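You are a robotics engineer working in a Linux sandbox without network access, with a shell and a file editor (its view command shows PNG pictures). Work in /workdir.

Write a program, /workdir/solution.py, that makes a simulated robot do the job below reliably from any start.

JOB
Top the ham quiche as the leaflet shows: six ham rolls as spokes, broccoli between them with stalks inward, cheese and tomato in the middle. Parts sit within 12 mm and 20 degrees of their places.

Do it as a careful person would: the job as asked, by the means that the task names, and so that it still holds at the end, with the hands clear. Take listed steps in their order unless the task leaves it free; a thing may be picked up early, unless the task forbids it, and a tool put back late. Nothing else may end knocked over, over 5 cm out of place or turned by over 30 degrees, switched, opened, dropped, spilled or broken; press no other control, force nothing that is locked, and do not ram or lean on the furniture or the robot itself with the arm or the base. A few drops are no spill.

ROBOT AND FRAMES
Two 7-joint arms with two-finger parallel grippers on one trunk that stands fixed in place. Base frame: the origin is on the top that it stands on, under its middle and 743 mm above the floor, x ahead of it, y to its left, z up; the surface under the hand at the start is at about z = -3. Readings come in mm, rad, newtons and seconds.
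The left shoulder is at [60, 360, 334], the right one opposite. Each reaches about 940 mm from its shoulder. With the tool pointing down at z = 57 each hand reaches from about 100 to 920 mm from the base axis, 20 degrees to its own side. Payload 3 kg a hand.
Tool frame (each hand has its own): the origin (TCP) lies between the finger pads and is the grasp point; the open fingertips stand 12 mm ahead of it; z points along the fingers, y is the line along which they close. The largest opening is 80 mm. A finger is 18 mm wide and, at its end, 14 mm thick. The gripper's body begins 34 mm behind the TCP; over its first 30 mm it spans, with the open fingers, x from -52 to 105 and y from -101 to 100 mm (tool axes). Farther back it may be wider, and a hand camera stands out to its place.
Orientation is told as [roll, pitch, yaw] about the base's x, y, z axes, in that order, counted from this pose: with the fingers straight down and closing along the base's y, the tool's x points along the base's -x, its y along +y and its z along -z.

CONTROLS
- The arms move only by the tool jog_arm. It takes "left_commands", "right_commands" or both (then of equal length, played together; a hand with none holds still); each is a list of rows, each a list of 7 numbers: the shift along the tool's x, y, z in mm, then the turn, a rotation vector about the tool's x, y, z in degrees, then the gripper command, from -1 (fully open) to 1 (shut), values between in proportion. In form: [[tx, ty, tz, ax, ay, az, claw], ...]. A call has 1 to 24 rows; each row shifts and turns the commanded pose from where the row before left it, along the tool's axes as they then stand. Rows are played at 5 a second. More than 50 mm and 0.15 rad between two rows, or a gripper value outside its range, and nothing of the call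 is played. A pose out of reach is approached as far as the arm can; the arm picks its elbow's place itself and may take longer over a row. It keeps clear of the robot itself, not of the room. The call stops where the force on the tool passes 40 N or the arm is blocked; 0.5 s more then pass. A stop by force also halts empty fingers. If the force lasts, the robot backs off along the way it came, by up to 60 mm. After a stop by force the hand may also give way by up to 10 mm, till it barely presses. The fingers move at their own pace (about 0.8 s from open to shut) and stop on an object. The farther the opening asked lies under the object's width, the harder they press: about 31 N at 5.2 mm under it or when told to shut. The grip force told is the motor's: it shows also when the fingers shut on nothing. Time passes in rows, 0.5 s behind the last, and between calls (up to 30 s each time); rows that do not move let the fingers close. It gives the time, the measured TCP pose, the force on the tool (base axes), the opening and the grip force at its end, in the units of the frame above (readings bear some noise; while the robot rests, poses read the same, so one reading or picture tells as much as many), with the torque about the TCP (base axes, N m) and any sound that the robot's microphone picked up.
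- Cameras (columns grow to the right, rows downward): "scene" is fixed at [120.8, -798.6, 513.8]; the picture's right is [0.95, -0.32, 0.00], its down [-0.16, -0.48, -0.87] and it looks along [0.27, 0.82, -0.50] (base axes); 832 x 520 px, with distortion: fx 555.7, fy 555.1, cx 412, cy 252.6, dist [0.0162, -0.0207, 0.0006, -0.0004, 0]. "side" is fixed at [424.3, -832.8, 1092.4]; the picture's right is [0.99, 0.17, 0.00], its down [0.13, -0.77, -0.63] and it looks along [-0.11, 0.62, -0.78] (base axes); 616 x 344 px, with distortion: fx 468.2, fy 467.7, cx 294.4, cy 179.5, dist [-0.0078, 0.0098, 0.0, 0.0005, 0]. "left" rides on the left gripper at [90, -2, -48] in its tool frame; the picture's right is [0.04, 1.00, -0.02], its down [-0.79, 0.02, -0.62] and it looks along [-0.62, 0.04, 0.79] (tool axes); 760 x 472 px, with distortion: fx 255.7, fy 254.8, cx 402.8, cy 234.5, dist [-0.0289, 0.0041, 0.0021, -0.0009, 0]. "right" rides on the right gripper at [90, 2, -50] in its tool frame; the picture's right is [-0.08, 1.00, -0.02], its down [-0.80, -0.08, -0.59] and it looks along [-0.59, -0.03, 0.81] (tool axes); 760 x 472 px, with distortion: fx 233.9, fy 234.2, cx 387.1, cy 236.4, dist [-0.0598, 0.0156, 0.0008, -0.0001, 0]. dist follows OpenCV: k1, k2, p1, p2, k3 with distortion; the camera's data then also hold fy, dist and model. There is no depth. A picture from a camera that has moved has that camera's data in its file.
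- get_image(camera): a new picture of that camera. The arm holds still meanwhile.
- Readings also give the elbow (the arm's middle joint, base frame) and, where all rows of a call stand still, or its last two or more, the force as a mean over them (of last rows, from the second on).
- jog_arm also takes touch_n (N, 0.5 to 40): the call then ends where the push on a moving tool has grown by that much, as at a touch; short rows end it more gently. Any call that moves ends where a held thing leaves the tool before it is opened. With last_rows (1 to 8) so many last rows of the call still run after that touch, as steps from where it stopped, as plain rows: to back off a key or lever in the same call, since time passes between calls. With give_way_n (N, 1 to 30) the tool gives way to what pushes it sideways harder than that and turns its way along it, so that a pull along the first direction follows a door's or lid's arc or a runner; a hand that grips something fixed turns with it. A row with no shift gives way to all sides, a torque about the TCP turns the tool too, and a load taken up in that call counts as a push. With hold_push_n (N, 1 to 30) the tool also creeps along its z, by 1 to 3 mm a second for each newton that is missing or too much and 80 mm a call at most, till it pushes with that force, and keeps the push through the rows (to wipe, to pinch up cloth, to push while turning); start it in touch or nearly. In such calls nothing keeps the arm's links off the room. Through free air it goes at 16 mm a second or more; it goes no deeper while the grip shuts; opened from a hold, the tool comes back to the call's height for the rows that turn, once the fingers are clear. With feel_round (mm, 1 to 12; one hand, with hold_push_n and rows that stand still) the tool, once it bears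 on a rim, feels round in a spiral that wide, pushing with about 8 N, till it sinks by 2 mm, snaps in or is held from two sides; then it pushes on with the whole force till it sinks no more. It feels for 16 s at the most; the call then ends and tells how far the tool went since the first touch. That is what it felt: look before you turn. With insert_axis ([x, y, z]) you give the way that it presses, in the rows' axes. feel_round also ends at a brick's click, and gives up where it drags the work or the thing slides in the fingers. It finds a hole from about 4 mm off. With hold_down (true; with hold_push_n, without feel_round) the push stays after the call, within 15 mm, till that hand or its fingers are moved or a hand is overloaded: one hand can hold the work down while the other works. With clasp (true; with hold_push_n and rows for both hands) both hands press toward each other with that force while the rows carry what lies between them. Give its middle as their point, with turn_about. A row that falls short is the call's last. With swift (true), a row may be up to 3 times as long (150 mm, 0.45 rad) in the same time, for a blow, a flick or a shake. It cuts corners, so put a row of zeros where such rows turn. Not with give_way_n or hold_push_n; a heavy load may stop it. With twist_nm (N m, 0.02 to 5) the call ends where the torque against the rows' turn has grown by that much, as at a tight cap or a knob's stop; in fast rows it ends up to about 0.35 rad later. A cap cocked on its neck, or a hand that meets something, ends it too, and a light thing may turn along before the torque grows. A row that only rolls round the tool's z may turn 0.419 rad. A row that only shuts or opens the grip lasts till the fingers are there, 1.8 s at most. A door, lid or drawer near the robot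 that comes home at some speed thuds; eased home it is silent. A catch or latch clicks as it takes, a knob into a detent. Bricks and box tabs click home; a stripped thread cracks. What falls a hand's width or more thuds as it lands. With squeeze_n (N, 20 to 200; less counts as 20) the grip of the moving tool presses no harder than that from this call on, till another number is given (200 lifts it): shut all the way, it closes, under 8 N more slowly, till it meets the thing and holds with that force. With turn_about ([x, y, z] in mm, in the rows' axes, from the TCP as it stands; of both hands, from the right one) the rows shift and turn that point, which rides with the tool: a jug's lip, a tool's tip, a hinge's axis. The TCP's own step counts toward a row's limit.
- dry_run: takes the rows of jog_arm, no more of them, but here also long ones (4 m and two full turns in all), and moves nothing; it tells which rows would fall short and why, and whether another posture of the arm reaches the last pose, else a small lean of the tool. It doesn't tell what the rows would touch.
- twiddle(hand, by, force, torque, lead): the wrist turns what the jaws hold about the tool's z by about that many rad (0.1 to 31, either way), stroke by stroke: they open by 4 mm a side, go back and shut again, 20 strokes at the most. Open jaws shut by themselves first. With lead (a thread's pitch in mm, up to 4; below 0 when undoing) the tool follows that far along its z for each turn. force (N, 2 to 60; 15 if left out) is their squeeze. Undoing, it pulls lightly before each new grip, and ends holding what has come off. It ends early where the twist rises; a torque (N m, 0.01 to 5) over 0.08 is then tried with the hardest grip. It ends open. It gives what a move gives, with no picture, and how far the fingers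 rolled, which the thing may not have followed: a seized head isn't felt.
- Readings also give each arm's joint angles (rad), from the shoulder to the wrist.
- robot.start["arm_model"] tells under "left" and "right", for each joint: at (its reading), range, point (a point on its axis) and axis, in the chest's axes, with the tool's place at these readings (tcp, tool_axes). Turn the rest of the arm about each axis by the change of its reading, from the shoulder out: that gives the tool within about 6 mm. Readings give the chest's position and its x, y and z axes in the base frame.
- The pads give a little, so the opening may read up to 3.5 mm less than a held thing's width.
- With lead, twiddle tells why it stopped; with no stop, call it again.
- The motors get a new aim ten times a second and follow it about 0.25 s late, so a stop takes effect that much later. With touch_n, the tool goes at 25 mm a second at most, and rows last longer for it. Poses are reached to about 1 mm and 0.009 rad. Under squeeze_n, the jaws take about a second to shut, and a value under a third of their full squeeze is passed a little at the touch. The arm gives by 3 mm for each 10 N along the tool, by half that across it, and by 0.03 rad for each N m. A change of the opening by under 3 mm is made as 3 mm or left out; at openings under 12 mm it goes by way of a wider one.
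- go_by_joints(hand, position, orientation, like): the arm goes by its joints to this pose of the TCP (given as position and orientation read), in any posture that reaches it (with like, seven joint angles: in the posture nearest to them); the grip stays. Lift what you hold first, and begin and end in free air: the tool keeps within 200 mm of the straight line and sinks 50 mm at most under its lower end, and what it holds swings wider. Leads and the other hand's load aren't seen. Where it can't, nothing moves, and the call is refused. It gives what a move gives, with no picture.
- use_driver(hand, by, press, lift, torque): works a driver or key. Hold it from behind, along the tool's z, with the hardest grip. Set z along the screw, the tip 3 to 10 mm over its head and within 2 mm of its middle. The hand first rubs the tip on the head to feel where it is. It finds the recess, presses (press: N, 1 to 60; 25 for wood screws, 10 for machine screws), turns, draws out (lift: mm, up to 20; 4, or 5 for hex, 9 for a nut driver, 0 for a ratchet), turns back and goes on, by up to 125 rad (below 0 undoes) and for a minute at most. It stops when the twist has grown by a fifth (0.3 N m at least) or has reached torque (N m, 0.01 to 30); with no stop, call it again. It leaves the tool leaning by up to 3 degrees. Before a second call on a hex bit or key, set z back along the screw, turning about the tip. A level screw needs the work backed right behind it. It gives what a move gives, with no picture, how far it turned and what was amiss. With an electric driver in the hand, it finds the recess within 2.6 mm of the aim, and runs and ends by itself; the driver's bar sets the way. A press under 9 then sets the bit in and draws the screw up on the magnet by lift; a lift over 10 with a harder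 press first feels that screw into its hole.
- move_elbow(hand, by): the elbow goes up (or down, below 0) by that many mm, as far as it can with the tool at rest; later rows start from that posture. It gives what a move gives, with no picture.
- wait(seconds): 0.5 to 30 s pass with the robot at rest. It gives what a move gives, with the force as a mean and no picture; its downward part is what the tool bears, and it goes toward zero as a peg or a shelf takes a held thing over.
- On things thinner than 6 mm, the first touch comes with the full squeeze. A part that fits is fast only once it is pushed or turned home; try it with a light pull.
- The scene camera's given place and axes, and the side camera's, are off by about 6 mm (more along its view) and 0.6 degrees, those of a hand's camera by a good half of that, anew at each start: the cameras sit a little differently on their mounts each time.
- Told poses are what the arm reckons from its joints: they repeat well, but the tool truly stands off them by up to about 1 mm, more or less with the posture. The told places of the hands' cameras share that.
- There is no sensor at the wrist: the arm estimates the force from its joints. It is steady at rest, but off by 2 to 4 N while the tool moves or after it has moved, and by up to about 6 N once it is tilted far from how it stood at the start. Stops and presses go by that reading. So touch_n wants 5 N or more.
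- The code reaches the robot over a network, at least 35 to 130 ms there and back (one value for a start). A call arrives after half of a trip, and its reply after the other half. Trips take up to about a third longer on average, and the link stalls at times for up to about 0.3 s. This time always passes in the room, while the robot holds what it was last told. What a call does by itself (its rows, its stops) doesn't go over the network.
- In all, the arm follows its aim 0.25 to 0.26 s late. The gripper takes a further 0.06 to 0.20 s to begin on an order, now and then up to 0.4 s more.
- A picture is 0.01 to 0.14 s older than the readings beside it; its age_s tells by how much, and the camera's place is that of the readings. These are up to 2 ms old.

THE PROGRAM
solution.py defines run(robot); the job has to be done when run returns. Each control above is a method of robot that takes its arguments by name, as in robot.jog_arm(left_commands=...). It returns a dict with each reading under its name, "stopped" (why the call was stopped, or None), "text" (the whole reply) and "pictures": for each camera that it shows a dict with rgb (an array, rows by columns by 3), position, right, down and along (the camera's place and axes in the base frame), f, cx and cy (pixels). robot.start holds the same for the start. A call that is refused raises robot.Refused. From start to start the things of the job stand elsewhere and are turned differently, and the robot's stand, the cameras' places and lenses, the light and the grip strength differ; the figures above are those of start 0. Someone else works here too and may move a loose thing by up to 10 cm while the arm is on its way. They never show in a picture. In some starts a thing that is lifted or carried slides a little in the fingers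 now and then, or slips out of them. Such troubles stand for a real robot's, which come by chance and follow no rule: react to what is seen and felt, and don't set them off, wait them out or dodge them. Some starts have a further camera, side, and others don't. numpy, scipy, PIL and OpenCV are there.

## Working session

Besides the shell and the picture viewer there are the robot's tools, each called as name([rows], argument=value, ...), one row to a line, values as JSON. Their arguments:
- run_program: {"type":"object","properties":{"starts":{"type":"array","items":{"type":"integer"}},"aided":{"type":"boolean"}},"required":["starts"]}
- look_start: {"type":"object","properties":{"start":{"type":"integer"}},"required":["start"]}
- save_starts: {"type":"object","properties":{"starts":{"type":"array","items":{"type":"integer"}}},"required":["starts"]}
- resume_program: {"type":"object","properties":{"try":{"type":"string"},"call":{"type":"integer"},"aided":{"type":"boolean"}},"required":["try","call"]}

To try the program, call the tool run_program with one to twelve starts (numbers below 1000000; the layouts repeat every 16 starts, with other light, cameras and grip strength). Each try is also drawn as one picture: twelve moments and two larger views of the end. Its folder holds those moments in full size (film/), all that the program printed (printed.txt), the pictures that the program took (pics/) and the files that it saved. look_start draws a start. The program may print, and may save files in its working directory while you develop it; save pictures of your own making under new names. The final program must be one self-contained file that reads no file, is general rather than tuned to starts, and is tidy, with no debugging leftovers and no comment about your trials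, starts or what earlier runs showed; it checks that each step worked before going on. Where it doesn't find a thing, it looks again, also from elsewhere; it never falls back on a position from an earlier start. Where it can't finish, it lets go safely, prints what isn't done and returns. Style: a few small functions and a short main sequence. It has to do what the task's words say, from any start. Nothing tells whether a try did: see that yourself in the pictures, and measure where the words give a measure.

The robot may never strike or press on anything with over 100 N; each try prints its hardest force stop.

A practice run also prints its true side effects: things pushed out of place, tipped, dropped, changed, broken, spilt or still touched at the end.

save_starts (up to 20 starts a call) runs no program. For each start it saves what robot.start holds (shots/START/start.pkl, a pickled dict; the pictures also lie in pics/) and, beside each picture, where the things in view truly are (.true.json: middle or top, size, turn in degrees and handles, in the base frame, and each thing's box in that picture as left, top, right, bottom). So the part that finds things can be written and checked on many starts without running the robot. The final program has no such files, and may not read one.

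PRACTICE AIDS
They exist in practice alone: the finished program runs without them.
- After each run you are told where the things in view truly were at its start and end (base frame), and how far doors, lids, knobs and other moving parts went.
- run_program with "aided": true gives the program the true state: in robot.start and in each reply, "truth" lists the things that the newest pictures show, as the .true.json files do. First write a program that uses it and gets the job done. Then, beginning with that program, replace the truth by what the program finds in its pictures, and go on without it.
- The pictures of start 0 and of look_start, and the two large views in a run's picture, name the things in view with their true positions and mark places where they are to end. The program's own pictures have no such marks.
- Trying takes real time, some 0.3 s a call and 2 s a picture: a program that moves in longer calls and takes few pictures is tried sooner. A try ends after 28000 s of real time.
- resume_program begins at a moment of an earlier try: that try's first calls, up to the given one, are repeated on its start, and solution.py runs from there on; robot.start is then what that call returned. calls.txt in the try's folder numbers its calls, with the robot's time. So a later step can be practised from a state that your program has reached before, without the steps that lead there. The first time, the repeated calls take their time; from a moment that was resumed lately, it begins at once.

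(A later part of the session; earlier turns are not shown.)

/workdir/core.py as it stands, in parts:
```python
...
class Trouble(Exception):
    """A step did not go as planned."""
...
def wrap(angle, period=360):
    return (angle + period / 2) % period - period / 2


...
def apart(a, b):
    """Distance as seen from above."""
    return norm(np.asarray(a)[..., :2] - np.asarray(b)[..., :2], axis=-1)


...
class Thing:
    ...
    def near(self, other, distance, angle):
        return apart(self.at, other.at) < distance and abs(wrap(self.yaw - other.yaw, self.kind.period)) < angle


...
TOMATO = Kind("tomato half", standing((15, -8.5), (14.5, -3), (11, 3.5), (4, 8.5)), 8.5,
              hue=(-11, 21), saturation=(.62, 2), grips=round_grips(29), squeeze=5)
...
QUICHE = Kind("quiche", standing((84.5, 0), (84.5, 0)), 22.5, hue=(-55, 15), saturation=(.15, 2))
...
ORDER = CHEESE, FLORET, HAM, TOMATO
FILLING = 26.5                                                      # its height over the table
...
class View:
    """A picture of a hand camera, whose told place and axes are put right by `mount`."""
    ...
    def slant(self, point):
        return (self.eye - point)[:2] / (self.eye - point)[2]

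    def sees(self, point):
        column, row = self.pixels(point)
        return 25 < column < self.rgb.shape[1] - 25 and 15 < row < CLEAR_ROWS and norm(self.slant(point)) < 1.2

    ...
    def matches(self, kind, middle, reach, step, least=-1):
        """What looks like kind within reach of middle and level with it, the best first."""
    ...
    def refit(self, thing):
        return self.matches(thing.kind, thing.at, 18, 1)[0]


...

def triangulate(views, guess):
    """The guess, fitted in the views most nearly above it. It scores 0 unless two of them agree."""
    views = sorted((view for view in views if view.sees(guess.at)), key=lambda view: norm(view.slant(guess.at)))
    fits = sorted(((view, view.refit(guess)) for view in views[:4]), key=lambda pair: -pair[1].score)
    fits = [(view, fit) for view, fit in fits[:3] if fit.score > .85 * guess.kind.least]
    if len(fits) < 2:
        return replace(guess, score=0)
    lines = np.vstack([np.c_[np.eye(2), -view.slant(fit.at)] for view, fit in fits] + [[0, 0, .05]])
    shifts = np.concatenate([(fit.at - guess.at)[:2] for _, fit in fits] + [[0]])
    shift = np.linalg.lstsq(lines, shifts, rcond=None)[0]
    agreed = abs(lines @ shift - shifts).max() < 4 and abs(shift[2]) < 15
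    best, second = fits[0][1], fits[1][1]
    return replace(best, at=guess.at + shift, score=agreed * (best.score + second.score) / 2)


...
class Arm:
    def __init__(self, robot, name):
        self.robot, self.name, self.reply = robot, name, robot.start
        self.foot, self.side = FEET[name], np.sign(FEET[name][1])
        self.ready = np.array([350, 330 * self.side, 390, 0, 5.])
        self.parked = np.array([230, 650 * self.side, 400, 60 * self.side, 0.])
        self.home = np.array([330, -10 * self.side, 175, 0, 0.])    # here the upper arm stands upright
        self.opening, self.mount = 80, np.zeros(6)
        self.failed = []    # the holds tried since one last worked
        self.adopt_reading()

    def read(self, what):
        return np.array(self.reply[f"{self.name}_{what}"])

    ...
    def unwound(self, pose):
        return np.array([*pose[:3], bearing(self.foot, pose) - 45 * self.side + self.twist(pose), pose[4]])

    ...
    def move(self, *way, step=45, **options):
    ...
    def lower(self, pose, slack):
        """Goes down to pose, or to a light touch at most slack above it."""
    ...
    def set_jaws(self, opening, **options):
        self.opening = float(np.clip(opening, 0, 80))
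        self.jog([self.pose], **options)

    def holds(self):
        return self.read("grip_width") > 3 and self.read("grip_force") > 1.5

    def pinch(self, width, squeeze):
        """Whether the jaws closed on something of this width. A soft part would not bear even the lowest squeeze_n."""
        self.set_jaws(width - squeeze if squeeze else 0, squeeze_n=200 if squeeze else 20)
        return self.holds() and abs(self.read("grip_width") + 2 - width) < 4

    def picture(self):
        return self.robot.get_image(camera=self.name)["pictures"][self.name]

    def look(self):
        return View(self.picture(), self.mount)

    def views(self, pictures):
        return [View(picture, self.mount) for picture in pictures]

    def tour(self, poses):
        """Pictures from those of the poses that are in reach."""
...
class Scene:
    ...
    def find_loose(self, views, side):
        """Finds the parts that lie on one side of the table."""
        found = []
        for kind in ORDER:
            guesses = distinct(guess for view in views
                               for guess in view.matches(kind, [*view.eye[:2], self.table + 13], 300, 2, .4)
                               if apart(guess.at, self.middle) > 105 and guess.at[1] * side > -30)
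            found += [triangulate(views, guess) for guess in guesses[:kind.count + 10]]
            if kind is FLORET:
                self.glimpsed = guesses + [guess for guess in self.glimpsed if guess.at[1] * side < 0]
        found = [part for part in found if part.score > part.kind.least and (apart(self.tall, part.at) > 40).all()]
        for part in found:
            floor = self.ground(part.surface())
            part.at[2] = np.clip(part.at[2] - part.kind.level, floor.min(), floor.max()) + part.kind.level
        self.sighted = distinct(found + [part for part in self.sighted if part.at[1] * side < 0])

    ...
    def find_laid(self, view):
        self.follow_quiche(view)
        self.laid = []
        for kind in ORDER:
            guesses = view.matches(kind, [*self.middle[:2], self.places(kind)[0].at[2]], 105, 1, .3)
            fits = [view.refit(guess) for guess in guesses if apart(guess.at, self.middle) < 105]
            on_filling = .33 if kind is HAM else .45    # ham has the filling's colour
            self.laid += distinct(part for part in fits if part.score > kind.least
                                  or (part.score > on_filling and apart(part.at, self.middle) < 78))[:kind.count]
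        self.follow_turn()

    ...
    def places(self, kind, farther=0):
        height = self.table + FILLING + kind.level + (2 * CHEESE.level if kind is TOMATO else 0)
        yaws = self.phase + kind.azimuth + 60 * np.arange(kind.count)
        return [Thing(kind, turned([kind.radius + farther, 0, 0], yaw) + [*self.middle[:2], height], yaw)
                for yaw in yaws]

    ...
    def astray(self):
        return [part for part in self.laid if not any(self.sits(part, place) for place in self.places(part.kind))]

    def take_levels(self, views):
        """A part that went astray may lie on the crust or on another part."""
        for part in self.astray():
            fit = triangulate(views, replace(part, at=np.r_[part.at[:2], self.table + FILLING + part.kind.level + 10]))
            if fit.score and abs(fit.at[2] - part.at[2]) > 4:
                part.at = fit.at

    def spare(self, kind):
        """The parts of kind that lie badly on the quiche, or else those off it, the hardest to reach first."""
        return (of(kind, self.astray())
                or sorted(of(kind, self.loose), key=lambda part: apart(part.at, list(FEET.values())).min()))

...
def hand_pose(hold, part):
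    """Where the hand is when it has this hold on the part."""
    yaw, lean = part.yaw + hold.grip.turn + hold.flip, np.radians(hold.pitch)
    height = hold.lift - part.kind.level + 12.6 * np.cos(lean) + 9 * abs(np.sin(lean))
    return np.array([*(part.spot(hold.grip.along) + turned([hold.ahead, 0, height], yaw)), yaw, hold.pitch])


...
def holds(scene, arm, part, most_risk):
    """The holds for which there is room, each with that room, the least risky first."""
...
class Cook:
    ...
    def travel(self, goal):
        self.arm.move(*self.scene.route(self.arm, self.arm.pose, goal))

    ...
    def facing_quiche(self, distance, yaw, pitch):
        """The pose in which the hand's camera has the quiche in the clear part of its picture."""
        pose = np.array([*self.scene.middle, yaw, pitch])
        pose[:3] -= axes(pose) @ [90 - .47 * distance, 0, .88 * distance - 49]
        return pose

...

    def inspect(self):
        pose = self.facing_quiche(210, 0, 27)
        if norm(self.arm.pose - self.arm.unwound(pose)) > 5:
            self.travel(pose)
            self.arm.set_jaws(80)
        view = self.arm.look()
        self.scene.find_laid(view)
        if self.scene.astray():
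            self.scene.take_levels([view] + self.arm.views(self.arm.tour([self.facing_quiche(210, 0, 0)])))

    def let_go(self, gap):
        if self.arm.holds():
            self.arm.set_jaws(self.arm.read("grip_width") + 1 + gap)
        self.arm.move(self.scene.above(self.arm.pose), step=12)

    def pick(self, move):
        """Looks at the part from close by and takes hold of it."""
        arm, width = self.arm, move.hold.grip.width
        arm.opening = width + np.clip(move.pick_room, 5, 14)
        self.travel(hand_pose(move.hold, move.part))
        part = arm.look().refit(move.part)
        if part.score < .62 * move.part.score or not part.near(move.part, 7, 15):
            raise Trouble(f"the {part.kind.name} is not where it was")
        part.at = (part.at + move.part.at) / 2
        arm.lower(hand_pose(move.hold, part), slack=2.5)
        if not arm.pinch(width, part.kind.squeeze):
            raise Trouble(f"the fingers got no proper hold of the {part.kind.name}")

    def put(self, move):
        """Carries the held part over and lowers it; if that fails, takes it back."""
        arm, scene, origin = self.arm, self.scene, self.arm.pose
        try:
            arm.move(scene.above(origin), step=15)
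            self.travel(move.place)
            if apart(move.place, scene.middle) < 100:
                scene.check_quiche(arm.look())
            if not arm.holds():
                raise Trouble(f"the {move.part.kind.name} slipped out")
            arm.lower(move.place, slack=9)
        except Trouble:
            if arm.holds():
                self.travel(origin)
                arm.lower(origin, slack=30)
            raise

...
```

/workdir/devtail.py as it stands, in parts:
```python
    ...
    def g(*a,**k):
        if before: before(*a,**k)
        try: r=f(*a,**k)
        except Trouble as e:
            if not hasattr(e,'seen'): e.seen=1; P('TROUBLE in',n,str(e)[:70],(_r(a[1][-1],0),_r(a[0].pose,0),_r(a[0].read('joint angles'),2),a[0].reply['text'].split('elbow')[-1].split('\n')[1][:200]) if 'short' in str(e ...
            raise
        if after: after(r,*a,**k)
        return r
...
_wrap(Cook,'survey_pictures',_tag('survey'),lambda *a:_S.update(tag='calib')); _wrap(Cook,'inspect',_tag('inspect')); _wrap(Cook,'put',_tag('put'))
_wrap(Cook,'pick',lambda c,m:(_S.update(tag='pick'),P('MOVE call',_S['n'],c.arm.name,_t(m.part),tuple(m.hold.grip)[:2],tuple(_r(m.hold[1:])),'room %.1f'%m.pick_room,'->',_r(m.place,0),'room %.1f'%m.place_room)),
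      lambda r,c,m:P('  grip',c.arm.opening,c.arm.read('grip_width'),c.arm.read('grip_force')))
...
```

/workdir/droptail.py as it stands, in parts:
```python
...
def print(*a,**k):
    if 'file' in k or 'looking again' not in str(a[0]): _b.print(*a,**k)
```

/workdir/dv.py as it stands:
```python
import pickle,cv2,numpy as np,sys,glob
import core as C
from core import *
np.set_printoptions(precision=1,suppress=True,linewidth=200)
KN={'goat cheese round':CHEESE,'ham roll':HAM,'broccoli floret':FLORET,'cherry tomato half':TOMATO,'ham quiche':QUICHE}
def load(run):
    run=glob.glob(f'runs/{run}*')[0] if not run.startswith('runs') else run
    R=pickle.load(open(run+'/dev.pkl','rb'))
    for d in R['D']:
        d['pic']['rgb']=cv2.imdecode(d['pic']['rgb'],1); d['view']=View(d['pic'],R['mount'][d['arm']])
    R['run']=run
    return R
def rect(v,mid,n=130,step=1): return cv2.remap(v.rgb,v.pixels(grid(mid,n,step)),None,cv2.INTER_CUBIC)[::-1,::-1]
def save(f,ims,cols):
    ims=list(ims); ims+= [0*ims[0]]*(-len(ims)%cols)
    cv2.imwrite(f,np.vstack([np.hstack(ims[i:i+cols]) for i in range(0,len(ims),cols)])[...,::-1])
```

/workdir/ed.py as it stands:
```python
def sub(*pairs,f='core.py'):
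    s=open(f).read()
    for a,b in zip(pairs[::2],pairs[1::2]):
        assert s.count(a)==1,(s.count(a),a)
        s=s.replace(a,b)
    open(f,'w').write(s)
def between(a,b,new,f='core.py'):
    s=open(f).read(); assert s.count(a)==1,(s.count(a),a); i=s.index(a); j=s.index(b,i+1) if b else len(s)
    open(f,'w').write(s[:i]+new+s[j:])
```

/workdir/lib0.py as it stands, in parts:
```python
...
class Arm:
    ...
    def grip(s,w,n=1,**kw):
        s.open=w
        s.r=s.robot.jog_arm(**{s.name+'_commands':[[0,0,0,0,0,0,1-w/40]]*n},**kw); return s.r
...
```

run_program(starts=[209,211,213,216,218,214], aided=true)

```text
start 209: the program ran to its end; ended at 2201 s after 1362 calls; force stops 0; side effects: none; picture: runs/045_start209/film.png
truly, at the start (base frame, mm): ham quiche middle [367.0, 87.0, 16.0], turned -104.0 degrees; broccoli floret middle [408.0, 410.0, 5.0], turned 77.0 degrees; broccoli floret middle [342.0, 388.0, 5.0], turned -164.0 degrees; broccoli floret middle [358.0, 323.0, 5.0], turned -69.0 degrees; broccoli floret middle [464.0, 376.0, 5.0], turned 136.0 degrees; broccoli floret middle [423.0, 344.0, 5.0], turned -89.0 degrees; broccoli floret middle [432.0, 278.0, 5.0], turned 46.0 degrees; ham roll middle [218.0, -96.0, 10.0], turned 103.0 degrees; ham roll middle [210.0, -156.0, 10.0], turned -3.0 degrees; ham roll middle [203.0, -224.0, 10.0], turned 121.0 degrees; ham roll middle [320.0, -131.0, 10.0], turned -63.0 degrees; ham roll middle [290.0, -165.0, 10.0], turned 121.0 degrees; ham roll middle [274.0, -245.0, 10.0], turned -133.0 degrees; goat cheese round middle [247.0, -302.0, 9.0], turned 82.0 degrees; cherry tomato half middle [166.0, -210.0, 11.0], turned 115.0 degrees; quiche leaflet middle [620.0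, 104.0, 125.0], turned -102.0 degrees
truly, at the end (base frame, mm): ham quiche middle [367.0, 87.0, 16.0], turned -104.0 degrees; broccoli floret middle [334.0, 142.0, 27.0], turned 121.0 degrees; broccoli floret middle [305.0, 88.0, 27.0], turned -179.0 degrees; broccoli floret middle [336.0, 33.0, 27.0], turned -120.0 degrees; broccoli floret middle [393.0, 136.0, 27.0], turned 52.0 degrees; broccoli floret middle [398.0, 34.0, 27.0], turned -60.0 degrees; broccoli floret middle [430.0, 91.0, 27.0], turned 0.0 degrees; ham roll middle [415.0, 55.0, 26.0], turned 142.0 degrees; ham roll middle [410.0, 122.0, 26.0], turned 31.0 degrees; ham roll middle [319.0, 59.0, 26.0], turned 30.0 degrees; ham roll middle [321.0, 115.0, 26.0], turned 150.0 degrees; ham roll middle [367.0, 30.0, 26.0], turned 90.0 degrees; ham roll middle [367.0, 145.0, 26.0], turned -90.0 degrees; goat cheese round middle [367.0, 87.0, 25.0], turned 112.0 degrees; cherry tomato half middle [440.0, 65.0, 32.0], turned -166.0 degrees; small salt pot middle [397.0, 781.0, 19.0], turned 77.0 degrees
truly, parts that move: window handle turns from 0 (shut) to 90 (open) degrees: 0 at the start, 0 to 0 on the way, 0 at the end
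Not done: a tomato half could not be put in its place, and the later steps were left out

start 211: the program ran to its end; ended at 1843 s after 1229 calls; force stops 0; side effects: none; picture: runs/045_start211/film.png
truly, at the start (base frame, mm): ham quiche middle [361.0, -116.0, 14.0], turned -79.0 degrees; broccoli floret middle [190.0, 167.0, 3.0], turned -73.0 degrees; broccoli floret middle [233.0, 123.0, 3.0], turned 95.0 degrees; broccoli floret middle [247.0, 73.0, 3.0], turned 3.0 degrees; broccoli floret middle [249.0, 195.0, 3.0], turned -176.0 degrees; broccoli floret middle [278.0, 159.0, 3.0], turned -42.0 degrees; broccoli floret middle [329.0, 114.0, 3.0], turned -15.0 degrees; ham roll middle [319.0, -362.0, 8.0], turned -159.0 degrees; ham roll middle [343.0, -398.0, 8.0], turned 34.0 degrees; ham roll middle [341.0, -454.0, 8.0], turned 24.0 degrees; ham roll middle [429.0, -308.0, 8.0], turned -13.0 degrees; ham roll middle [438.0, -367.0, 8.0], turned 21.0 degrees; ham roll middle [451.0, -427.0, 8.0], turned -71.0 degrees; goat cheese round middle [498.0, -428.0, 7.0], turned -56.0 degrees; cherry tomato half middle [232.0, -375.0, -2.0], turned -164.0 degrees; quiche leaflet middle [604.0, -74.0, 123.0], turned -76.0 degrees
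truly, at the end (base frame, mm): ham quiche middle [362.0, -115.0, 14.0], turned -79.0 degrees; broccoli floret middle [323.0, -130.0, 31.0], turned 176.0 degrees; broccoli floret middle [393.0, -61.0, 25.0], turned 59.0 degrees; broccoli floret middle [330.0, -60.0, 25.0], turned 121.0 degrees; broccoli floret middle [424.0, -115.0, 25.0], turned 1.0 degrees; broccoli floret middle [332.0, -167.0, 25.0], turned -119.0 degrees; broccoli floret middle [392.0, -170.0, 25.0], turned -58.0 degrees; ham roll middle [319.0, -362.0, 8.0], turned -159.0 degrees; ham roll middle [343.0, -398.0, 8.0], turned 34.0 degrees; ham roll middle [341.0, -454.0, 8.0], turned 24.0 degrees; ham roll middle [429.0, -308.0, 8.0], turned -13.0 degrees; ham roll middle [438.0, -367.0, 8.0], turned 21.0 degrees; ham roll middle [451.0, -427.0, 8.0], turned -71.0 degrees; goat cheese round middle [362.0, -114.0, 23.0], turned 4.0 degrees; cherry tomato half middle [232.0, -375.0, -2.0], turned -164.0 degrees; small juice bottle middle [244.0, 547.0, 42.0], turned 104.0 degrees
Not done: a broccoli floret could not be put in its place, and the later steps were left out

start 213: the program ran to its end; ended at 2330 s after 1508 calls; force stops 0; side effects: none; picture: runs/045_start213/film.png
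truly, at the start (base frame, mm): ham quiche middle [272.0, 147.0, 19.0], turned -123.0 degrees; broccoli floret middle [313.0, 499.0, 8.0], turned -68.0 degrees; broccoli floret middle [265.0, 434.0, 8.0], turned 45.0 degrees; broccoli floret middle [270.0, 385.0, 8.0], turned 16.0 degrees; broccoli floret middle [388.0, 480.0, 8.0], turned 106.0 degrees; broccoli floret middle [376.0, 400.0, 8.0], turned 88.0 degrees; broccoli floret middle [336.0, 363.0, 8.0], turned -172.0 degrees; ham roll middle [127.0, -57.0, 13.0], turned -25.0 degrees; ham roll middle [120.0, -104.0, 13.0], turned -15.0 degrees; ham roll middle [90.0, -153.0, 13.0], turned -10.0 degrees; ham roll middle [211.0, -51.0, 13.0], turned 157.0 degrees; ham roll middle [209.0, -106.0, 13.0], turned 10.0 degrees; ham roll middle [184.0, -168.0, 13.0], turned 50.0 degrees; goat cheese round middle [10.0, -243.0, 8.0], turned -159.0 degrees; cherry tomato half middle [58.0, -72.0, 10.0], turned -63.0 degrees; quiche leaflet middle [498.0, 68.0, 128.0], turned -104.0 degrees
truly, at the end (base frame, mm): ham quiche middle [272.0, 147.0, 19.0], turned -123.0 degrees; broccoli floret middle [229.0, 98.0, 30.0], turned -78.0 degrees; broccoli floret middle [334.0, 148.0, 30.0], turned -1.0 degrees; broccoli floret middle [301.0, 202.0, 30.0], turned 60.0 degrees; broccoli floret middle [258.0, 112.0, 32.0], turned 49.0 degrees; broccoli floret middle [304.0, 93.0, 30.0], turned -57.0 degrees; broccoli floret middle [205.0, 147.0, 30.0], turned -179.0 degrees; ham roll middle [165.0, -68.0, 13.0], turned -25.0 degrees; ham roll middle [158.0, -114.0, 13.0], turned -15.0 degrees; ham roll middle [128.0, -164.0, 13.0], turned -9.0 degrees; ham roll middle [248.0, -61.0, 13.0], turned 157.0 degrees; ham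 roll middle [247.0, -116.0, 13.0], turned 11.0 degrees; ham roll middle [222.0, -179.0, 13.0], turned 50.0 degrees; goat cheese round middle [272.0, 153.0, 28.0], turned -131.0 degrees; cherry tomato half middle [64.0, -73.0, 4.0], turned -58.0 degrees; window handle middle [565.0, -439.0, 482.0], turned to 0.0 degrees (shut 0.0, open 90.0)
truly, parts that move: window handle turns from 0 (shut) to 90 (open) degrees: 0 at the start, 0 to 0 on the way, 0 at the end
Not done: a broccoli floret could not be put in its place, and the later steps were left out

start 216: the program ran to its end; ended at 1460 s after 895 calls; force stops 0; side effects: none; picture: runs/045_start216/film.png
truly, at the start (base frame, mm): ham quiche middle [339.0, -103.0, 22.0], turned -82.0 degrees; broccoli floret middle [280.0, 240.0, 11.0], turned -65.0 degrees; broccoli floret middle [164.0, 246.0, 7.0], turned 66.0 degrees; broccoli floret middle [313.0, 62.0, 7.0], turned 135.0 degrees; broccoli floret middle [320.0, 270.0, 11.0], turned -44.0 degrees; broccoli floret middle [273.0, 195.0, 11.0], turned -153.0 degrees; broccoli floret middle [336.0, 125.0, 11.0], turned -100.0 degrees; ham roll middle [315.0, -306.0, 17.0], turned -145.0 degrees; ham roll middle [321.0, -388.0, 17.0], turned 90.0 degrees; ham roll middle [371.0, -415.0, 17.0], turned -153.0 degrees; ham roll middle [394.0, -275.0, 17.0], turned -105.0 degrees; ham roll middle [422.0, -334.0, 17.0], turned 11.0 degrees; ham roll middle [446.0, -388.0, 17.0], turned -31.0 degrees; goat cheese round middle [338.0, -515.0, 12.0], turned -57.0 degrees; cherry tomato half middle [240.0, -369.0, 7.0], turned -59.0 degrees; ham board middle [395.0, -385.0, 4.0], turned -66.0 degrees
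truly, at the end (base frame, mm): ham quiche middle [340.0, -104.0, 22.0], turned -82.0 degrees; broccoli floret middle [308.0, -160.0, 33.0], turned -122.0 degrees; broccoli floret middle [370.0, -50.0, 33.0], turned 59.0 degrees; broccoli floret middle [308.0, -50.0, 33.0], turned 120.0 degrees; broccoli floret middle [277.0, -105.0, 33.0], turned -179.0 degrees; broccoli floret middle [402.0, -104.0, 33.0], turned 1.0 degrees; broccoli floret middle [372.0, -162.0, 33.0], turned -51.0 degrees; ham roll middle [341.0, -159.0, 33.0], turned -90.0 degrees; ham roll middle [408.0, -25.0, 54.0], turned 30.0 degrees; ham roll middle [293.0, -76.0, 33.0], turned -30.0 degrees; ham roll middle [341.0, -50.0, 33.0], turned -90.0 degrees; ham roll middle [387.0, -76.0, 33.0], turned 30.0 degrees; ham roll middle [390.0, -132.0, 33.0], turned 150.0 degrees; goat cheese round middle [340.0, -105.0, 31.0], turned 8.0 degrees; cherry tomato half middle [240.0, -369.0, 7.0], turned -59.0 degrees; small juice bottle middle [301.0, 596.0, 50.0], turned 99.0 degrees
Not done: a ham roll could not be put in its place, and the later steps were left out

start 218: the program ran to its end; ended at 2100 s after 1248 calls; force stops 0; side effects: none; picture: runs/045_start218/film.png
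truly, at the start (base frame, mm): ham quiche middle [320.0, -100.0, 20.0], turned -59.0 degrees; broccoli floret middle [217.0, 241.0, 9.0], turned 71.0 degrees; broccoli floret middle [202.0, 172.0, 9.0], turned -20.0 degrees; broccoli floret middle [218.0, 110.0, 9.0], turned -66.0 degrees; broccoli floret middle [301.0, 246.0, 9.0], turned 111.0 degrees; broccoli floret middle [279.0, 50.0, 5.0], turned -53.0 degrees; broccoli floret middle [314.0, 136.0, 9.0], turned 124.0 degrees; ham roll middle [309.0, -292.0, 14.0], turned 168.0 degrees; ham roll middle [321.0, -356.0, 14.0], turned 120.0 degrees; ham roll middle [325.0, -422.0, 14.0], turned 2.0 degrees; ham roll middle [413.0, -317.0, 14.0], turned 0.0 degrees; ham roll middle [408.0, -363.0, 14.0], turned -27.0 degrees; ham roll middle [402.0, -427.0, 14.0], turned 20.0 degrees; goat cheese round middle [407.0, -513.0, 13.0], turned 32.0 degrees; cherry tomato half middle [210.0, -394.0, 5.0], turned -79.0 degrees; quiche leaflet middle [577.0, -85.0, 129.0], turned -77.0 degrees
truly, at the end (base frame, mm): ham quiche middle [320.0, -100.0, 20.0], turned -59.0 degrees; broccoli floret middle [290.0, -46.0, 31.0], turned 119.0 degrees; broccoli floret middle [290.0, -155.0, 31.0], turned -119.0 degrees; broccoli floret middle [352.0, -154.0, 31.0], turned -59.0 degrees; broccoli floret middle [258.0, -99.0, 31.0], turned 172.0 degrees; broccoli floret middle [473.0, -134.0, 4.0], turned 89.0 degrees; broccoli floret middle [351.0, -47.0, 31.0], turned 58.0 degrees; ham roll middle [309.0, -292.0, 14.0], turned 168.0 degrees; ham roll middle [321.0, -356.0, 14.0], turned 120.0 degrees; ham roll middle [325.0, -422.0, 14.0], turned 2.0 degrees; ham roll middle [413.0, -317.0, 14.0], turned 0.0 degrees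; ham roll middle [408.0, -363.0, 14.0], turned -27.0 degrees; ham roll middle [402.0, -427.0, 14.0], turned 20.0 degrees; goat cheese round middle [320.0, -101.0, 29.0], turned 62.0 degrees; cherry tomato half middle [210.0, -394.0, 5.0], turned -79.0 degrees; small juice bottle middle [241.0, 579.0, 48.0], turned 101.0 degrees
Not done: a broccoli floret could not be put in its place, and the later steps were left out

start 214: the program ran to its end; ended at 897 s after 580 calls; force stops 0; side effects: none; picture: runs/045_start214/film.png
truly, at the start (base frame, mm): ham quiche middle [335.0, 27.0, 16.0], turned -102.0 degrees; broccoli floret middle [202.0, 446.0, 1.0], turned 123.0 degrees; broccoli floret middle [314.0, 353.0, 5.0], turned -79.0 degrees; broccoli floret middle [313.0, 258.0, 5.0], turned 178.0 degrees; broccoli floret middle [393.0, 339.0, 5.0], turned 86.0 degrees; broccoli floret middle [393.0, 289.0, 5.0], turned 49.0 degrees; broccoli floret middle [367.0, 246.0, 5.0], turned -80.0 degrees; ham roll middle [213.0, -170.0, 10.0], turned -142.0 degrees; ham roll middle [210.0, -222.0, 10.0], turned 168.0 degrees; ham roll middle [196.0, -260.0, 10.0], turned -2.0 degrees; ham roll middle [299.0, -174.0, 10.0], turned -68.0 degrees; ham roll middle [296.0, -226.0, 10.0], turned -178.0 degrees; ham roll middle [294.0, -287.0, 10.0], turned 67.0 degrees; goat cheese round middle [321.0, -332.0, 9.0], turned -66.0 degrees; cherry tomato half middle [205.0, -358.0, 10.0], turned 158.0 degrees; quiche leaflet middle [565.0, 10.0, 125.0], turned -94.0 degrees
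truly, at the end (base frame, mm): ham quiche middle [335.0, 27.0, 16.0], turned -102.0 degrees; broccoli floret middle [398.0, 28.0, 27.0], turned -9.0 degrees; broccoli floret middle [307.0, -27.0, 27.0], turned -121.0 degrees; broccoli floret middle [274.0, 27.0, 27.0], turned 180.0 degrees; broccoli floret middle [303.0, 82.0, 27.0], turned 118.0 degrees; broccoli floret middle [370.0, 83.0, 27.0], turned 59.0 degrees; broccoli floret middle [370.0, -27.0, 27.0], turned -62.0 degrees; ham roll middle [213.0, -170.0, 10.0], turned -142.0 degrees; ham roll middle [370.0, 36.0, 35.0], turned -140.0 degrees; ham roll middle [335.0, 85.0, 26.0], turned 90.0 degrees; ham roll middle [299.0, -174.0, 10.0], turned -68.0 degrees; ham roll middle [296.0, -226.0, 10.0], turned -178.0 degrees; ham roll middle [294.0, -287.0, 10.0], turned 67.0 degrees; goat cheese round middle [335.0, 26.0, 25.0], turned -126.0 degrees; cherry tomato half middle [205.0, -358.0, 10.0], turned 158.0 degrees; small salt pot middle [254.0, 714.0, 18.0], turned 86.0 degrees
Not done: a ham roll could not be put in its place, and the later steps were left out
```

```bash
cd /workdir; for s in 209 211 213 214 216 218; do echo == $s; grep -c STROKE.True runs/045_start$s/log.txt; sed -n '/DROP/,$p' runs/045_start$s/log.txt | grep -e DROP -e TRUTH -e LEVELS -e TROUBLE -e STROKE -e 'MOVE.*,[2-9][0-9]\.[0-9]\]' | sed -E 's/stopped in (row [0-9]+) \(.*\): the force on the tool.*/\1 touch/; s/\.[0-9]\b//g; s/, /,/g; s/ -> .*//; s/TROUBLE in (pick|jog) the//; s/MOVE call //' | cut -c1-110 | head -$([ $s = 209 ] && echo 40 || echo 14); done
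```

```text
== 209
1
  511 DROP broccoli floret r 57 az 59
  513 TROUBLE in step test drop 
  569 TRUTH ('broc',[378,126,31],-55,24)
  572 LEVELS 2 b[403,145,27]66(0.71) b[379,127,27]305(0.70)
  580 349 left b[403,145,27]66(0.71) (5,0) (180,-15,2,3) room 2
  617 LEVELS 2 b[394,137,36]306(0.67)
  617 371 left b[394,137,36]306(0.67) (5,0) (0,0,-5,0) room 4
  622  broccoli floret is not where it was 
  674 LEVELS 2 b[381,128,27]307(0.67)
  674 419 left b[381,128,27]307(0.67) (0,90) (180,0,2,-3) room 8
  682  broccoli floret is not where it was 
  738 LEVELS 2 b[381,128,27]306(0.66)
  746 469 left b[381,128,27]306(0.66) (0,90) (180,0,2,-3) room 8
  752  broccoli floret is not where it was 
  806 LEVELS 2 b[381,128,27]307(0.69)
  806 517 left b[381,128,27]307(0.69) (0,90) (0,0,2,3) room 8
  829 TROUBLE in jog row 16 touch
  986 DROP ham roll r 64 az 345
  988 TROUBLE in step test drop 
 1042 TRUTH ('ham ',[426,60,28],22,43)
 1045 LEVELS 2 h[427,60,27]21(0.57)
 1050 673 right h[427,60,27]21(0.57) (-10,0) (0,0,5,0) room 2
 1216 DROP ham roll r 11 az 266
 1218 TROUBLE in step test drop 
 1265 TRUTH ('ham ',[367,72,39],-43,1)
 1269 LEVELS 2 h[367,71,39]136(0.68)
 1269 797 right h[367,71,39]136(0.68) (10,0) (180,0,5,0) room 10
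 1385 DROP tomato half r 77 az 359
 1387 TROUBLE in step test drop 
 1435 TRUTH ('cher',[439,72,34],-165,42)
 1439 LEVELS 2 t[439,72,40]0(0.72)
 1439 901 right t[439,72,40]0(0.72) (0,15) (0,-15,5,3) room 0
 1460  fingers got no proper hold of the tomato half 
 1525 LEVELS 2 t[440,72,40]0(0.73)
 1540 957 left t[440,72,40]0(0.73) (0,0) (0,10,5,0) room 0
 1549  fingers got no proper hold of the tomato half 
 1608 LEVELS 2 t[439,69,40]0(0.74)
 1608 1008 left t[439,69,40]0(0.74) (0,15) (180,30,5,0) room 1
 1635  fingers got no proper hold of the tomato half 
 1699 LEVELS 2 t[439,69,40]0(0.72)
== 211
0
== 213
2
 1139 DROP broccoli floret r 45 az 182
 1141 TROUBLE in step test drop 
 1209 TRUTH ('broc',[279,102,32],51,90)
 1213 LEVELS 2 b[307,88,30]300(0.71) b[276,101,30]40(0.51)
 1213 813 left b[307,88,30]300(0.71) (5,0) (0,0,5,-6) room 5
 1246 LEVELS 2 b[273,102,34]39(0.55)
 1259 835 left b[273,102,34]39(0.55) (5,10) (180,30,5,0) room -1
 1271 TROUBLE in jog row 14 touch
 1333 LEVELS 2 b[273,102,35]39(0.56)
 1349 889 left b[273,102,35]39(0.56) (5,10) (180,30,5,0) room -0
 1361 TROUBLE in jog row 15 touch
 1425 LEVELS 2 b[271,103,36]41(0.58)
 1425 941 left b[271,103,36]41(0.58) (5,0) (180,20,5,0) room 0
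 1450  fingers got no proper hold of the broccoli floret 
== 214
0
  521 DROP broccoli floret r 28 az 69
  523 TROUBLE in step test drop 
  573 TRUTH ('broc',[338,56,34],-6,43)
  576 LEVELS 2 b[337,53,36]-1(0.72)
  576 358 left b[337,53,36]-1(0.72) (5,-10) (0,0,-5,-3) room 3
  588 TROUBLE in jog row 12 touch
  639 LEVELS 2 b[337,52,37]-1(0.74)
  645 410 left b[337,52,37]-1(0.74) (5,0) (0,0,5,-3) room 15
  663 TROUBLE in jog row 13 touch
  730 DROP ham roll r 35 az 10
  733 TROUBLE in step test drop 
  783 TRUTH ('ham ',[370,36,35],-140,29)
  786 LEVELS 2 h[371,37,26]42(0.60)
  885 LEVELS 2 h[371,37,26]42(0.59)
== 216
3
  938 DROP broccoli floret r 61 az 110
  940 TROUBLE in step test drop 
  982 TRUTH ('broc',[324,-50,33],118,0)
  985 LEVELS 2 b[325,-50,34]119(0.72)
  985 600 left b[325,-50,34]119(0.72) (5,0) (0,0,2,0) room 6
 1077 DROP ham roll r 106 az 49
 1079 TROUBLE in step test drop 
 1146 TRUTH ('ham ',[408,-25,54],30,0)
 1264 TROUBLE in jog stopped in row 11 (right hand): the held thing left the tool 
 1313 TRUTH ('ham ',[408,-25,54],30,0)
== 218
17
  766 DROP broccoli floret r 109 az 4
  768 TROUBLE in step test drop 
  812 TRUTH ('broc',[473,-134,4],89,137)
  832 STROKE True left p[259,221,20]0(0.69) [238,149,24,-106,15] [211,56]
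  898 STROKE True left p[236,143,20]0(0.70) [307,172,24,22,0] [383,202]
  953 STROKE False right p[296,169,20]0(0.69) [226,199,24,157,0] [138,236]
  953 STROKE False right p[296,169,20]0(0.69) [226,199,24,157,15] [138,236]
  953 STROKE False right p[296,169,20]0(0.69) [226,199,24,157,30] [138,236]
  953 STROKE False right p[296,169,20]0(0.69) [223,189,24,165,0] [129,214]
  953 STROKE False right p[296,169,20]0(0.69) [223,189,24,345,0] [129,214]
  953 STROKE False right p[296,169,20]0(0.69) [223,189,24,165,15] [129,214]
  953 STROKE False right p[296,169,20]0(0.69) [223,189,24,165,30] [129,214]
  953 STROKE False right p[296,169,20]0(0.69) [231,208,24,149,0] [150,256]
  953 STROKE False right p[296,169,20]0(0.69) [231,208,24,149,15] [150,256]
```

```bash
cd /workdir && cat > /tmp/a.py <<'EOF'
import sys; sys.path.insert(0,'/workdir')
from dv import *
ims=[]
for s in 209,211,213,214,216,218:
    R=pickle.load(open(f'runs/045_start{s}/dev.pkl','rb')); d=[d for d in R['D'] if d['tag']=='inspect'][-2:]
    mid=[a for n,a,_,_ in R['snaps'][max(R['snaps'])]['dishes'] if n=='quiche'][0]
    vs=[View(dict(x['pic'],rgb=cv2.imdecode(x['pic']['rgb'],1)),R['mount'][x['arm']]) for x in d]
    v=min(vs,key=lambda v:norm(v.slant(np.array(mid))))
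    ims.append(rect(v,[*mid[:2],R['table']+34.5],190,.9 if s==218 else .7))
save('a.png',ims,3)
EOF
python3 /tmp/a.py
```

```text
(no output)
```

View /workdir/a.png

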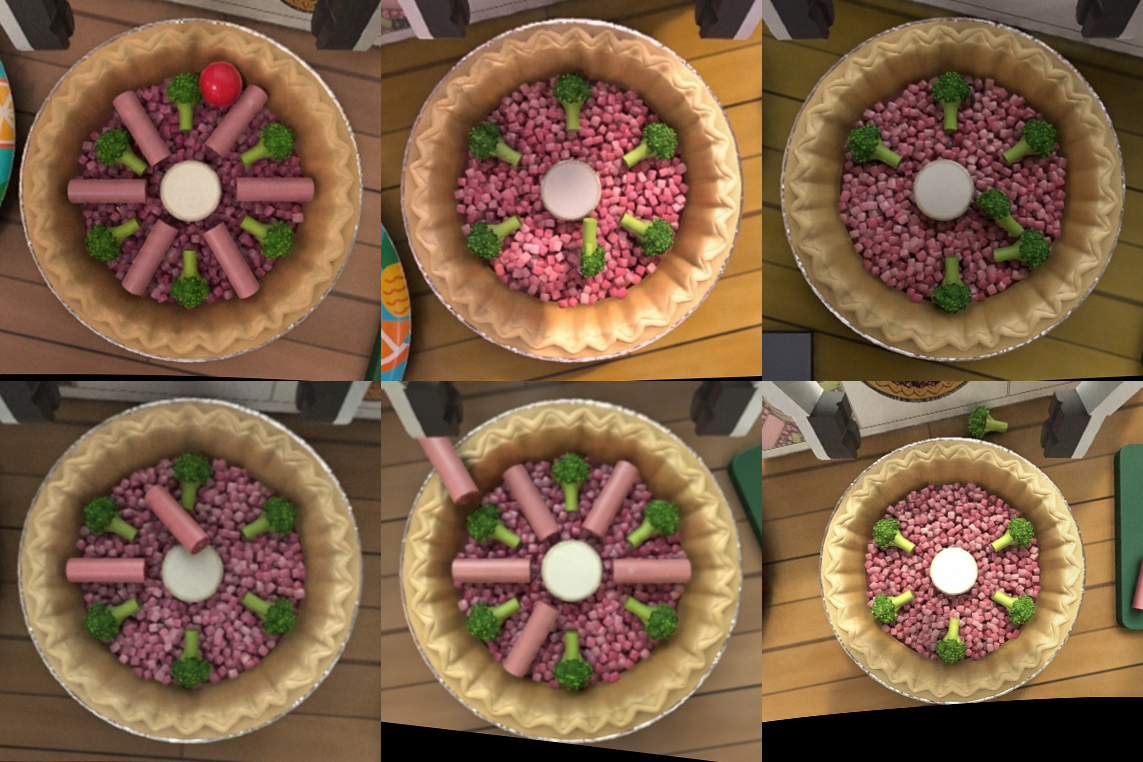

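```bash
cd /workdir && cat > sl.sh <<'EOF'
#!/bin/bash
# sl.sh run from to [width]: compact log between robot times
awk -v a=$2 -v b=$3 '$1+0>=a && $1+0<=b' runs/$1/log.txt | grep -v -e straight -e '^ *[0-9]* laid' -e 'slid False' -e ' 0 goals' -e 'STROKE False' | sed -E 's/stopped in (row [0-9]+) \(.*\): the force on the tool.*/\1 touch/; s/\.0\b//g; s/, /,/g; s/ J \[.*//; s/TROUBLE in (pick|jog) the//; s/MOVE call //; s/err \[[^]]*\] //' | cut -c1-${4:-130}
EOF
chmod +x sl.sh; ./sl.sh 045_start211 360 680; grep TROUBLE runs/045_start211/log.txt | cut -c7-70 | sort | uniq -c
```

```text
  365   low [258.5,73.7,11.7,182.7,0] F [-1.2,-0.5,0.9] w 31.9 0
  366   grip 0 24.8 21.1
  380   low [324,-50,38.2,300,0] F [0.9,-1,1.4] w 24.8 20.2
  388 plan left b[190.1,168.3,2.6]286(0.63) 1 targets risk 30 True 2 dry 0s 
  388 237 left b[190.1,168.3,2.6]286(0.63) (5.5,10) (0,48,5,3) room 1.6 -> [290,-115,44,190,48] room 3.5
  402   low [192.7,160,14.2,295.4,48] F [0.8,-0.5,4.7] w 31.6 0
  403   grip 0 24.6 20.1
  413 TROUBLE in jog stopped in row 7 (left hand): the held thing left the tool 
  447 loose 1 p[263.6,140.5,14.1]0(0.70)
  464 TRUTH ('broc',[315,-145,31],117,90)
  467 LEVELS 2 b[315.7,-145.5,25.1]119(0.60)
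  477 292 right b[315.7,-145.5,25.1]119(0.60) (5.5,0) (0,0,2.5,0) room 4.6 -> [293,-115,33,180,0] room 5
  482  broccoli floret is not where it was 
  514 loose -1 q[359.8,-115,12.6]0(0.54) B[400.3,-425.8,-4.9]108(0.78) h[429.7,-308.8,8.1]167(0.85) h[439.1,-367.2,8.1]20(0.82) h[
  541 LEVELS 2 b[316.1,-144.7,25.1]120(0.57)
  550 343 left b[316.1,-144.7,25.1]120(0.57) (5.5,0) (180,0,2.5,0) room 4.7 -> [293,-115,33,360,0] room 5
  560   low [314.9,-142.2,31.7,304.3,0] F [0.2,-0.2,0.8] w 31.3 0
  562  fingers got no proper hold of the broccoli floret 
  601 loose -1 q[360.2,-114.8,12.6]0(0.56) B[400.2,-425.4,-4.9]108(0.78) h[429.7,-308.9,8.1]168(0.85) h[439.2,-367.3,8.1]20(0.82) 
  626 LEVELS 2 b[316.8,-143.8,25.1]123(0.55)
  626 plan right b[316.8,-143.8,25.1]123(0.55) 1 targets risk 10 True 2 dry 0s 
  626 398 right b[316.8,-143.8,25.1]123(0.55) (5.5,0) (180,0,2.5,0) room 3.6 -> [293,-115,33,360,0] room 5
  636   low [315.5,-141.4,31.7,310.5,0] F [1.2,0.1,-0.8] w 31.6 0.1
  637  fingers got no proper hold of the broccoli floret 
  668 loose -1 q[368.4,-118.2,12.6]0(0.50) B[400.1,-425.6,-4.9]108(0.78) h[429.5,-309.1,8.1]168(0.85) h[438.8,-367.4,8.1]20(0.83) 
      4 TROUBLE in find_laid the quiche is not where it was 
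      1 TROUBLE in jog stopped in row 14 (right hand): the force on the 
      1 TROUBLE in jog stopped in row 15 (right hand): the force on the 
      1 TROUBLE in jog stopped in row 7 (left hand): the held thing left
      3 TROUBLE in pick the broccoli floret is not where it was 
     10 TROUBLE in pick the fingers got no proper hold of the broccoli f
```

```bash
cd /workdir && cat > lv.py <<'EOF'
from dv import *
seen=set()
for s in 209,211,213,214,216:
    R=pickle.load(open(f'runs/045_start{s}/dev.pkl','rb')); D=R['D']
    sc=Scene(); sc.table=R['table']; sn=R['snaps'][min(R['snaps'])]; sc.dishes[QUICHE]=Thing(QUICHE,np.array([a for n,a,_,_ in sn['dishes'] if n=='quiche'][0]))
    V=lambda x:View(dict(x['pic'],rgb=cv2.imdecode(x['pic']['rgb'],1)),R['mount'][x['arm']])
    for i,d in enumerate(D[:-1]):
        if d['tag']!='inspect' or D[i-1]['tag']=='inspect': continue
        for t in d['truth']:
            if t['name'] not in KN or KN[t['name']] is QUICHE or apart(t['centre'],sc.middle)>130: continue
            k=KN[t['name']]; c=np.array(t['centre']); key=(s,k.name,*np.round(c/12))
            if (t['tilt']<12 and c[2]<sc.places(k)[0].at[2]+4) or key in seen: continue
            seen.add(key); o='%d %d %s z+%.0f tilt %d:'%(s,d['clock'],k.name[0],c[2]-sc.table-FILLING-k.level,t['tilt'])
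            vs=[x for x in D[i:i+3] if x['tag'] in('inspect','pick')]
            for x in vs:
                v=V(x); f=v.refit(Thing(k,c)); o+=' | %s%d %.2f %s %.0f'%(x['tag'][0],v.sees(c),f.score,(f.at-c)[:2].round().astype(int),wrap(f.yaw-t['yaw'],k.period))
            f=triangulate([V(x) for x in vs if x['tag']=='inspect'],Thing(k,np.r_[c[:2],sc.table+FILLING+k.level+10])); o+=' tri %.2f %s'%(f.score,(f.at-c).round().astype(int))
            if c[2]>sc.table+50: g=V(d).matches(k,[*c[:2],sc.table+34.5],24,1)[0]; o+=' low %.2f r%.0f'%(g.score,apart(g.at,sc.middle))
            print(o)
EOF
python3 lv.py; grep -c . runs/045_start211/calls.txt
```

```text
209 569 b z+3 tilt 24: | i1 0.69 [1 1] 0 | i1 0.69 [1 0] 7 | p0 0.61 [ 1 -4] -25 tri 0.66 [1 1 0]
209 614 b z+8 tilt 31: | i1 0.59 [-1 -3] 2 | i1 0.58 [-1 -4] 15 | p1 0.65 [ 0 -2] 20 tri 0.59 [-2 -4  1]
209 1041 h z+1 tilt 43: | i1 0.56 [1 1] -1 | i1 0.52 [1 1] -2 | p1 0.53 [1 0] 1 tri 0.00 [0 0 9]
209 1265 h z+12 tilt 1: | i1 0.70 [0 0] -1 | i1 0.61 [ 1 -1] 0 | p0 0.60 [ 2 -2] 0 tri 0.67 [ 0 -1  1]
209 1435 t z+6 tilt 42: | i0 0.71 [2 1] 0 | i1 0.58 [5 2] 0 | p0 0.60 [8 5] 0 tri 0.00 [0 0 4]
209 2035 t z+4 tilt 26: | i1 0.79 [2 1] 0 | i1 0.71 [4 1] 0 tri 0.73 [0 1 4]
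211 463 b z+6 tilt 90: | i1 0.57 [2 1] 1 | i1 0.54 [  9 -17] 159 | p1 0.53 [0 5] 8 tri 0.00 [ 14 -23 -16]
211 1183 b z+6 tilt 90: | i1 0.55 [1 1] 4 | i1 0.46 [2 1] 11 | p1 0.45 [3 1] 8 tri 0.00 [0 0 4]
211 1438 b z+6 tilt 90: | i1 0.49 [0 2] 5 tri 0.00 [0 0 4]
213 1209 b z+2 tilt 90: | i1 0.50 [-2  0] -17 | i1 0.59 [0 1] -19 | p1 0.51 [-1 -1] -26 tri 0.50 [-1  1  2]
213 1509 b z+2 tilt 90: | i1 0.52 [-1  1] -15 | i1 0.58 [-1  1] -21 | p0 0.56 [-4  1] -0 tri 0.52 [-2  2  4]
213 1604 b z+2 tilt 90: | i1 0.53 [-3  1] -3 | i1 0.61 [0 1] -20 | p1 0.57 [-2  3] -8 tri 0.51 [-3  2  5]
214 572 b z+7 tilt 43: | i1 0.69 [ 0 -2] 5 | i1 0.64 [ 2 -2] 6 | p1 0.68 [ 3 -3] 3 tri 0.64 [ 0 -3  3]
214 783 h z+9 tilt 29: | i1 0.50 [0 0] 2 | i1 0.39 [3 5] 11 tri 0.00 [0 0 1]
216 1145 h z+20 tilt 0: | i0 0.56 [2 0] 1 | p0 0.06 [ 15 -17] -78 tri 0.00 [  0   0 -10] low 0.70 r122
1229
```

```bash
cd /workdir && cat > /tmp/e.py <<'EOF'
import sys; sys.path.insert(0,'/workdir')
from ed import *
sub('def triangulate(views, guess):','def triangulate(views, guess, least):',
'fit.score > .85 * guess.kind.least]','fit.score > least]',
'triangulate(views, guess) for guess','triangulate(views, guess, .85 * kind.least) for guess',
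'self.places(kind)[0].at[2]], 105, 1, .3)','self.places(kind)[0].at[2]], 128, 1, .3)',
'if apart(guess.at, self.middle) < 105]\n','if apart(guess.at, self.middle) < 126]\n')
between('''            fit = triangulate(views, replace(part''','''    def spare''','''            rise = [*views[0].slant(part.at), 1]
            fit = triangulate(views, replace(part, at=part.at + np.multiply(rise, 10 - 10 * (part.kind is TOMATO))), .35)
            if fit.score and abs(fit.at[2] - part.at[2]) > 4:
                part.at = fit.at
            elif apart(part.at, self.middle) > 90:
                self.laid.remove(part)

''')
between('''    def inspect(self):''','''    def let_go''','''    def inspect(self):
        arm, pose = self.arm, self.facing_quiche(210, 0, 27)
        if norm(arm.pose - arm.unwound(pose)) > 5:
            self.travel(pose)
            arm.set_jaws(80)
        view = arm.look()
        self.scene.find_laid(view)
        if self.scene.astray():
            sides = [self.facing_quiche(230, 0, 20) + [28, y, 0, 0, 0] for y in (-65, 65)]
            self.scene.take_levels([view, *arm.views(arm.tour(sides))])

''')
between('''    def pick(self, move):''','''    def put(self''','''    def confirm(self, part):
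        """The loose part as it shows from close by."""
        fit = self.arm.look().refit(part)
        if fit.score < .62 * part.score or not fit.near(part, 7, 15 * len(self.arm.tried)):
            raise Trouble(f"the {part.kind.name} is not where it was")
        return replace(fit, at=(fit.at + part.at) / 2)

    def pick(self, move):
        """Takes hold of the part. A second try is less strict, as the part may lie tilted or on its edge."""
        arm, part, width = self.arm, move.part, move.hold.grip.width
        arm.opening = width + np.clip(move.pick_room, 5, 14)
        self.travel(hand_pose(move.hold, part))
        arm.lower(hand_pose(move.hold, part if part in self.scene.laid else self.confirm(part)), slack=2.5)
        arm.pinch(width, part.kind.squeeze)
        if not arm.holds() or abs(arm.read("grip_width") + 2 - width) > (4 if len(arm.tried) == 1 else 12):
            raise Trouble(f"the fingers got no proper hold of the {part.kind.name}")

''')
between('''    def pinch(self''','''    def picture''','''    def pinch(self, width, squeeze):
        """A soft part is held by the opening alone, as it would not bear even the lowest squeeze_n."""
        self.set_jaws(width - squeeze if squeeze else 0, squeeze_n=200 if squeeze else 20)

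''')
s=open('core.py').read().replace('self.failed = []    #','self.tried = []     #').replace('.failed','.tried'); open('core.py','w').write(s)
EOF
python3 /tmp/e.py; cat > fl.py <<'EOF'
from dv import *
from multiprocessing import Pool
cv2.setNumThreads(1)
S=pickle.load(open('insp.pkl','rb'))[::3]
def f(i):
    d=S[i]; v=View(dict(d['pic'],rgb=cv2.imdecode(d['pic']['rgb'],1)),d['mount']); sc=Scene(); sc.table=d['table']; sc.dishes[QUICHE]=Thing(QUICHE,np.array([*d['mid'],0.])); o=[]
    for k in ORDER:
        o+=[(g.score-k.least,k.name,d['run'],d['clock'],round(apart(g.at,sc.middle))) for g in v.matches(k,[*d['mid'],sc.places(k)[0].at[2]],128,1,.4) if 78<apart(g.at,sc.middle)<126][:1]
    return o
with Pool(2) as p: O=sorted(sum(p.map(f,range(len(S))),[]),reverse=True)
for k in ORDER: print(k.name,[('%.2f'%o[0],*o[2:]) for o in O if o[1]==k.name][:4])
EOF
time python3 fl.py
```

```text
cheese round []
broccoli floret [('-0.01', '041_start218', 284.2, 124), ('-0.02', '041_start218', 590.7, 125)]
ham roll [('-0.10', '041_start217', 321.9, 91), ('-0.11', '021_start2', 151.9, 91), ('-0.11', '041_start217', 486.3, 92), ('-0.12', '041_start217', 607.3, 91)]
tomato half []
real	2m6.034s
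user	4m5.064s
sys	0m1.809s
```

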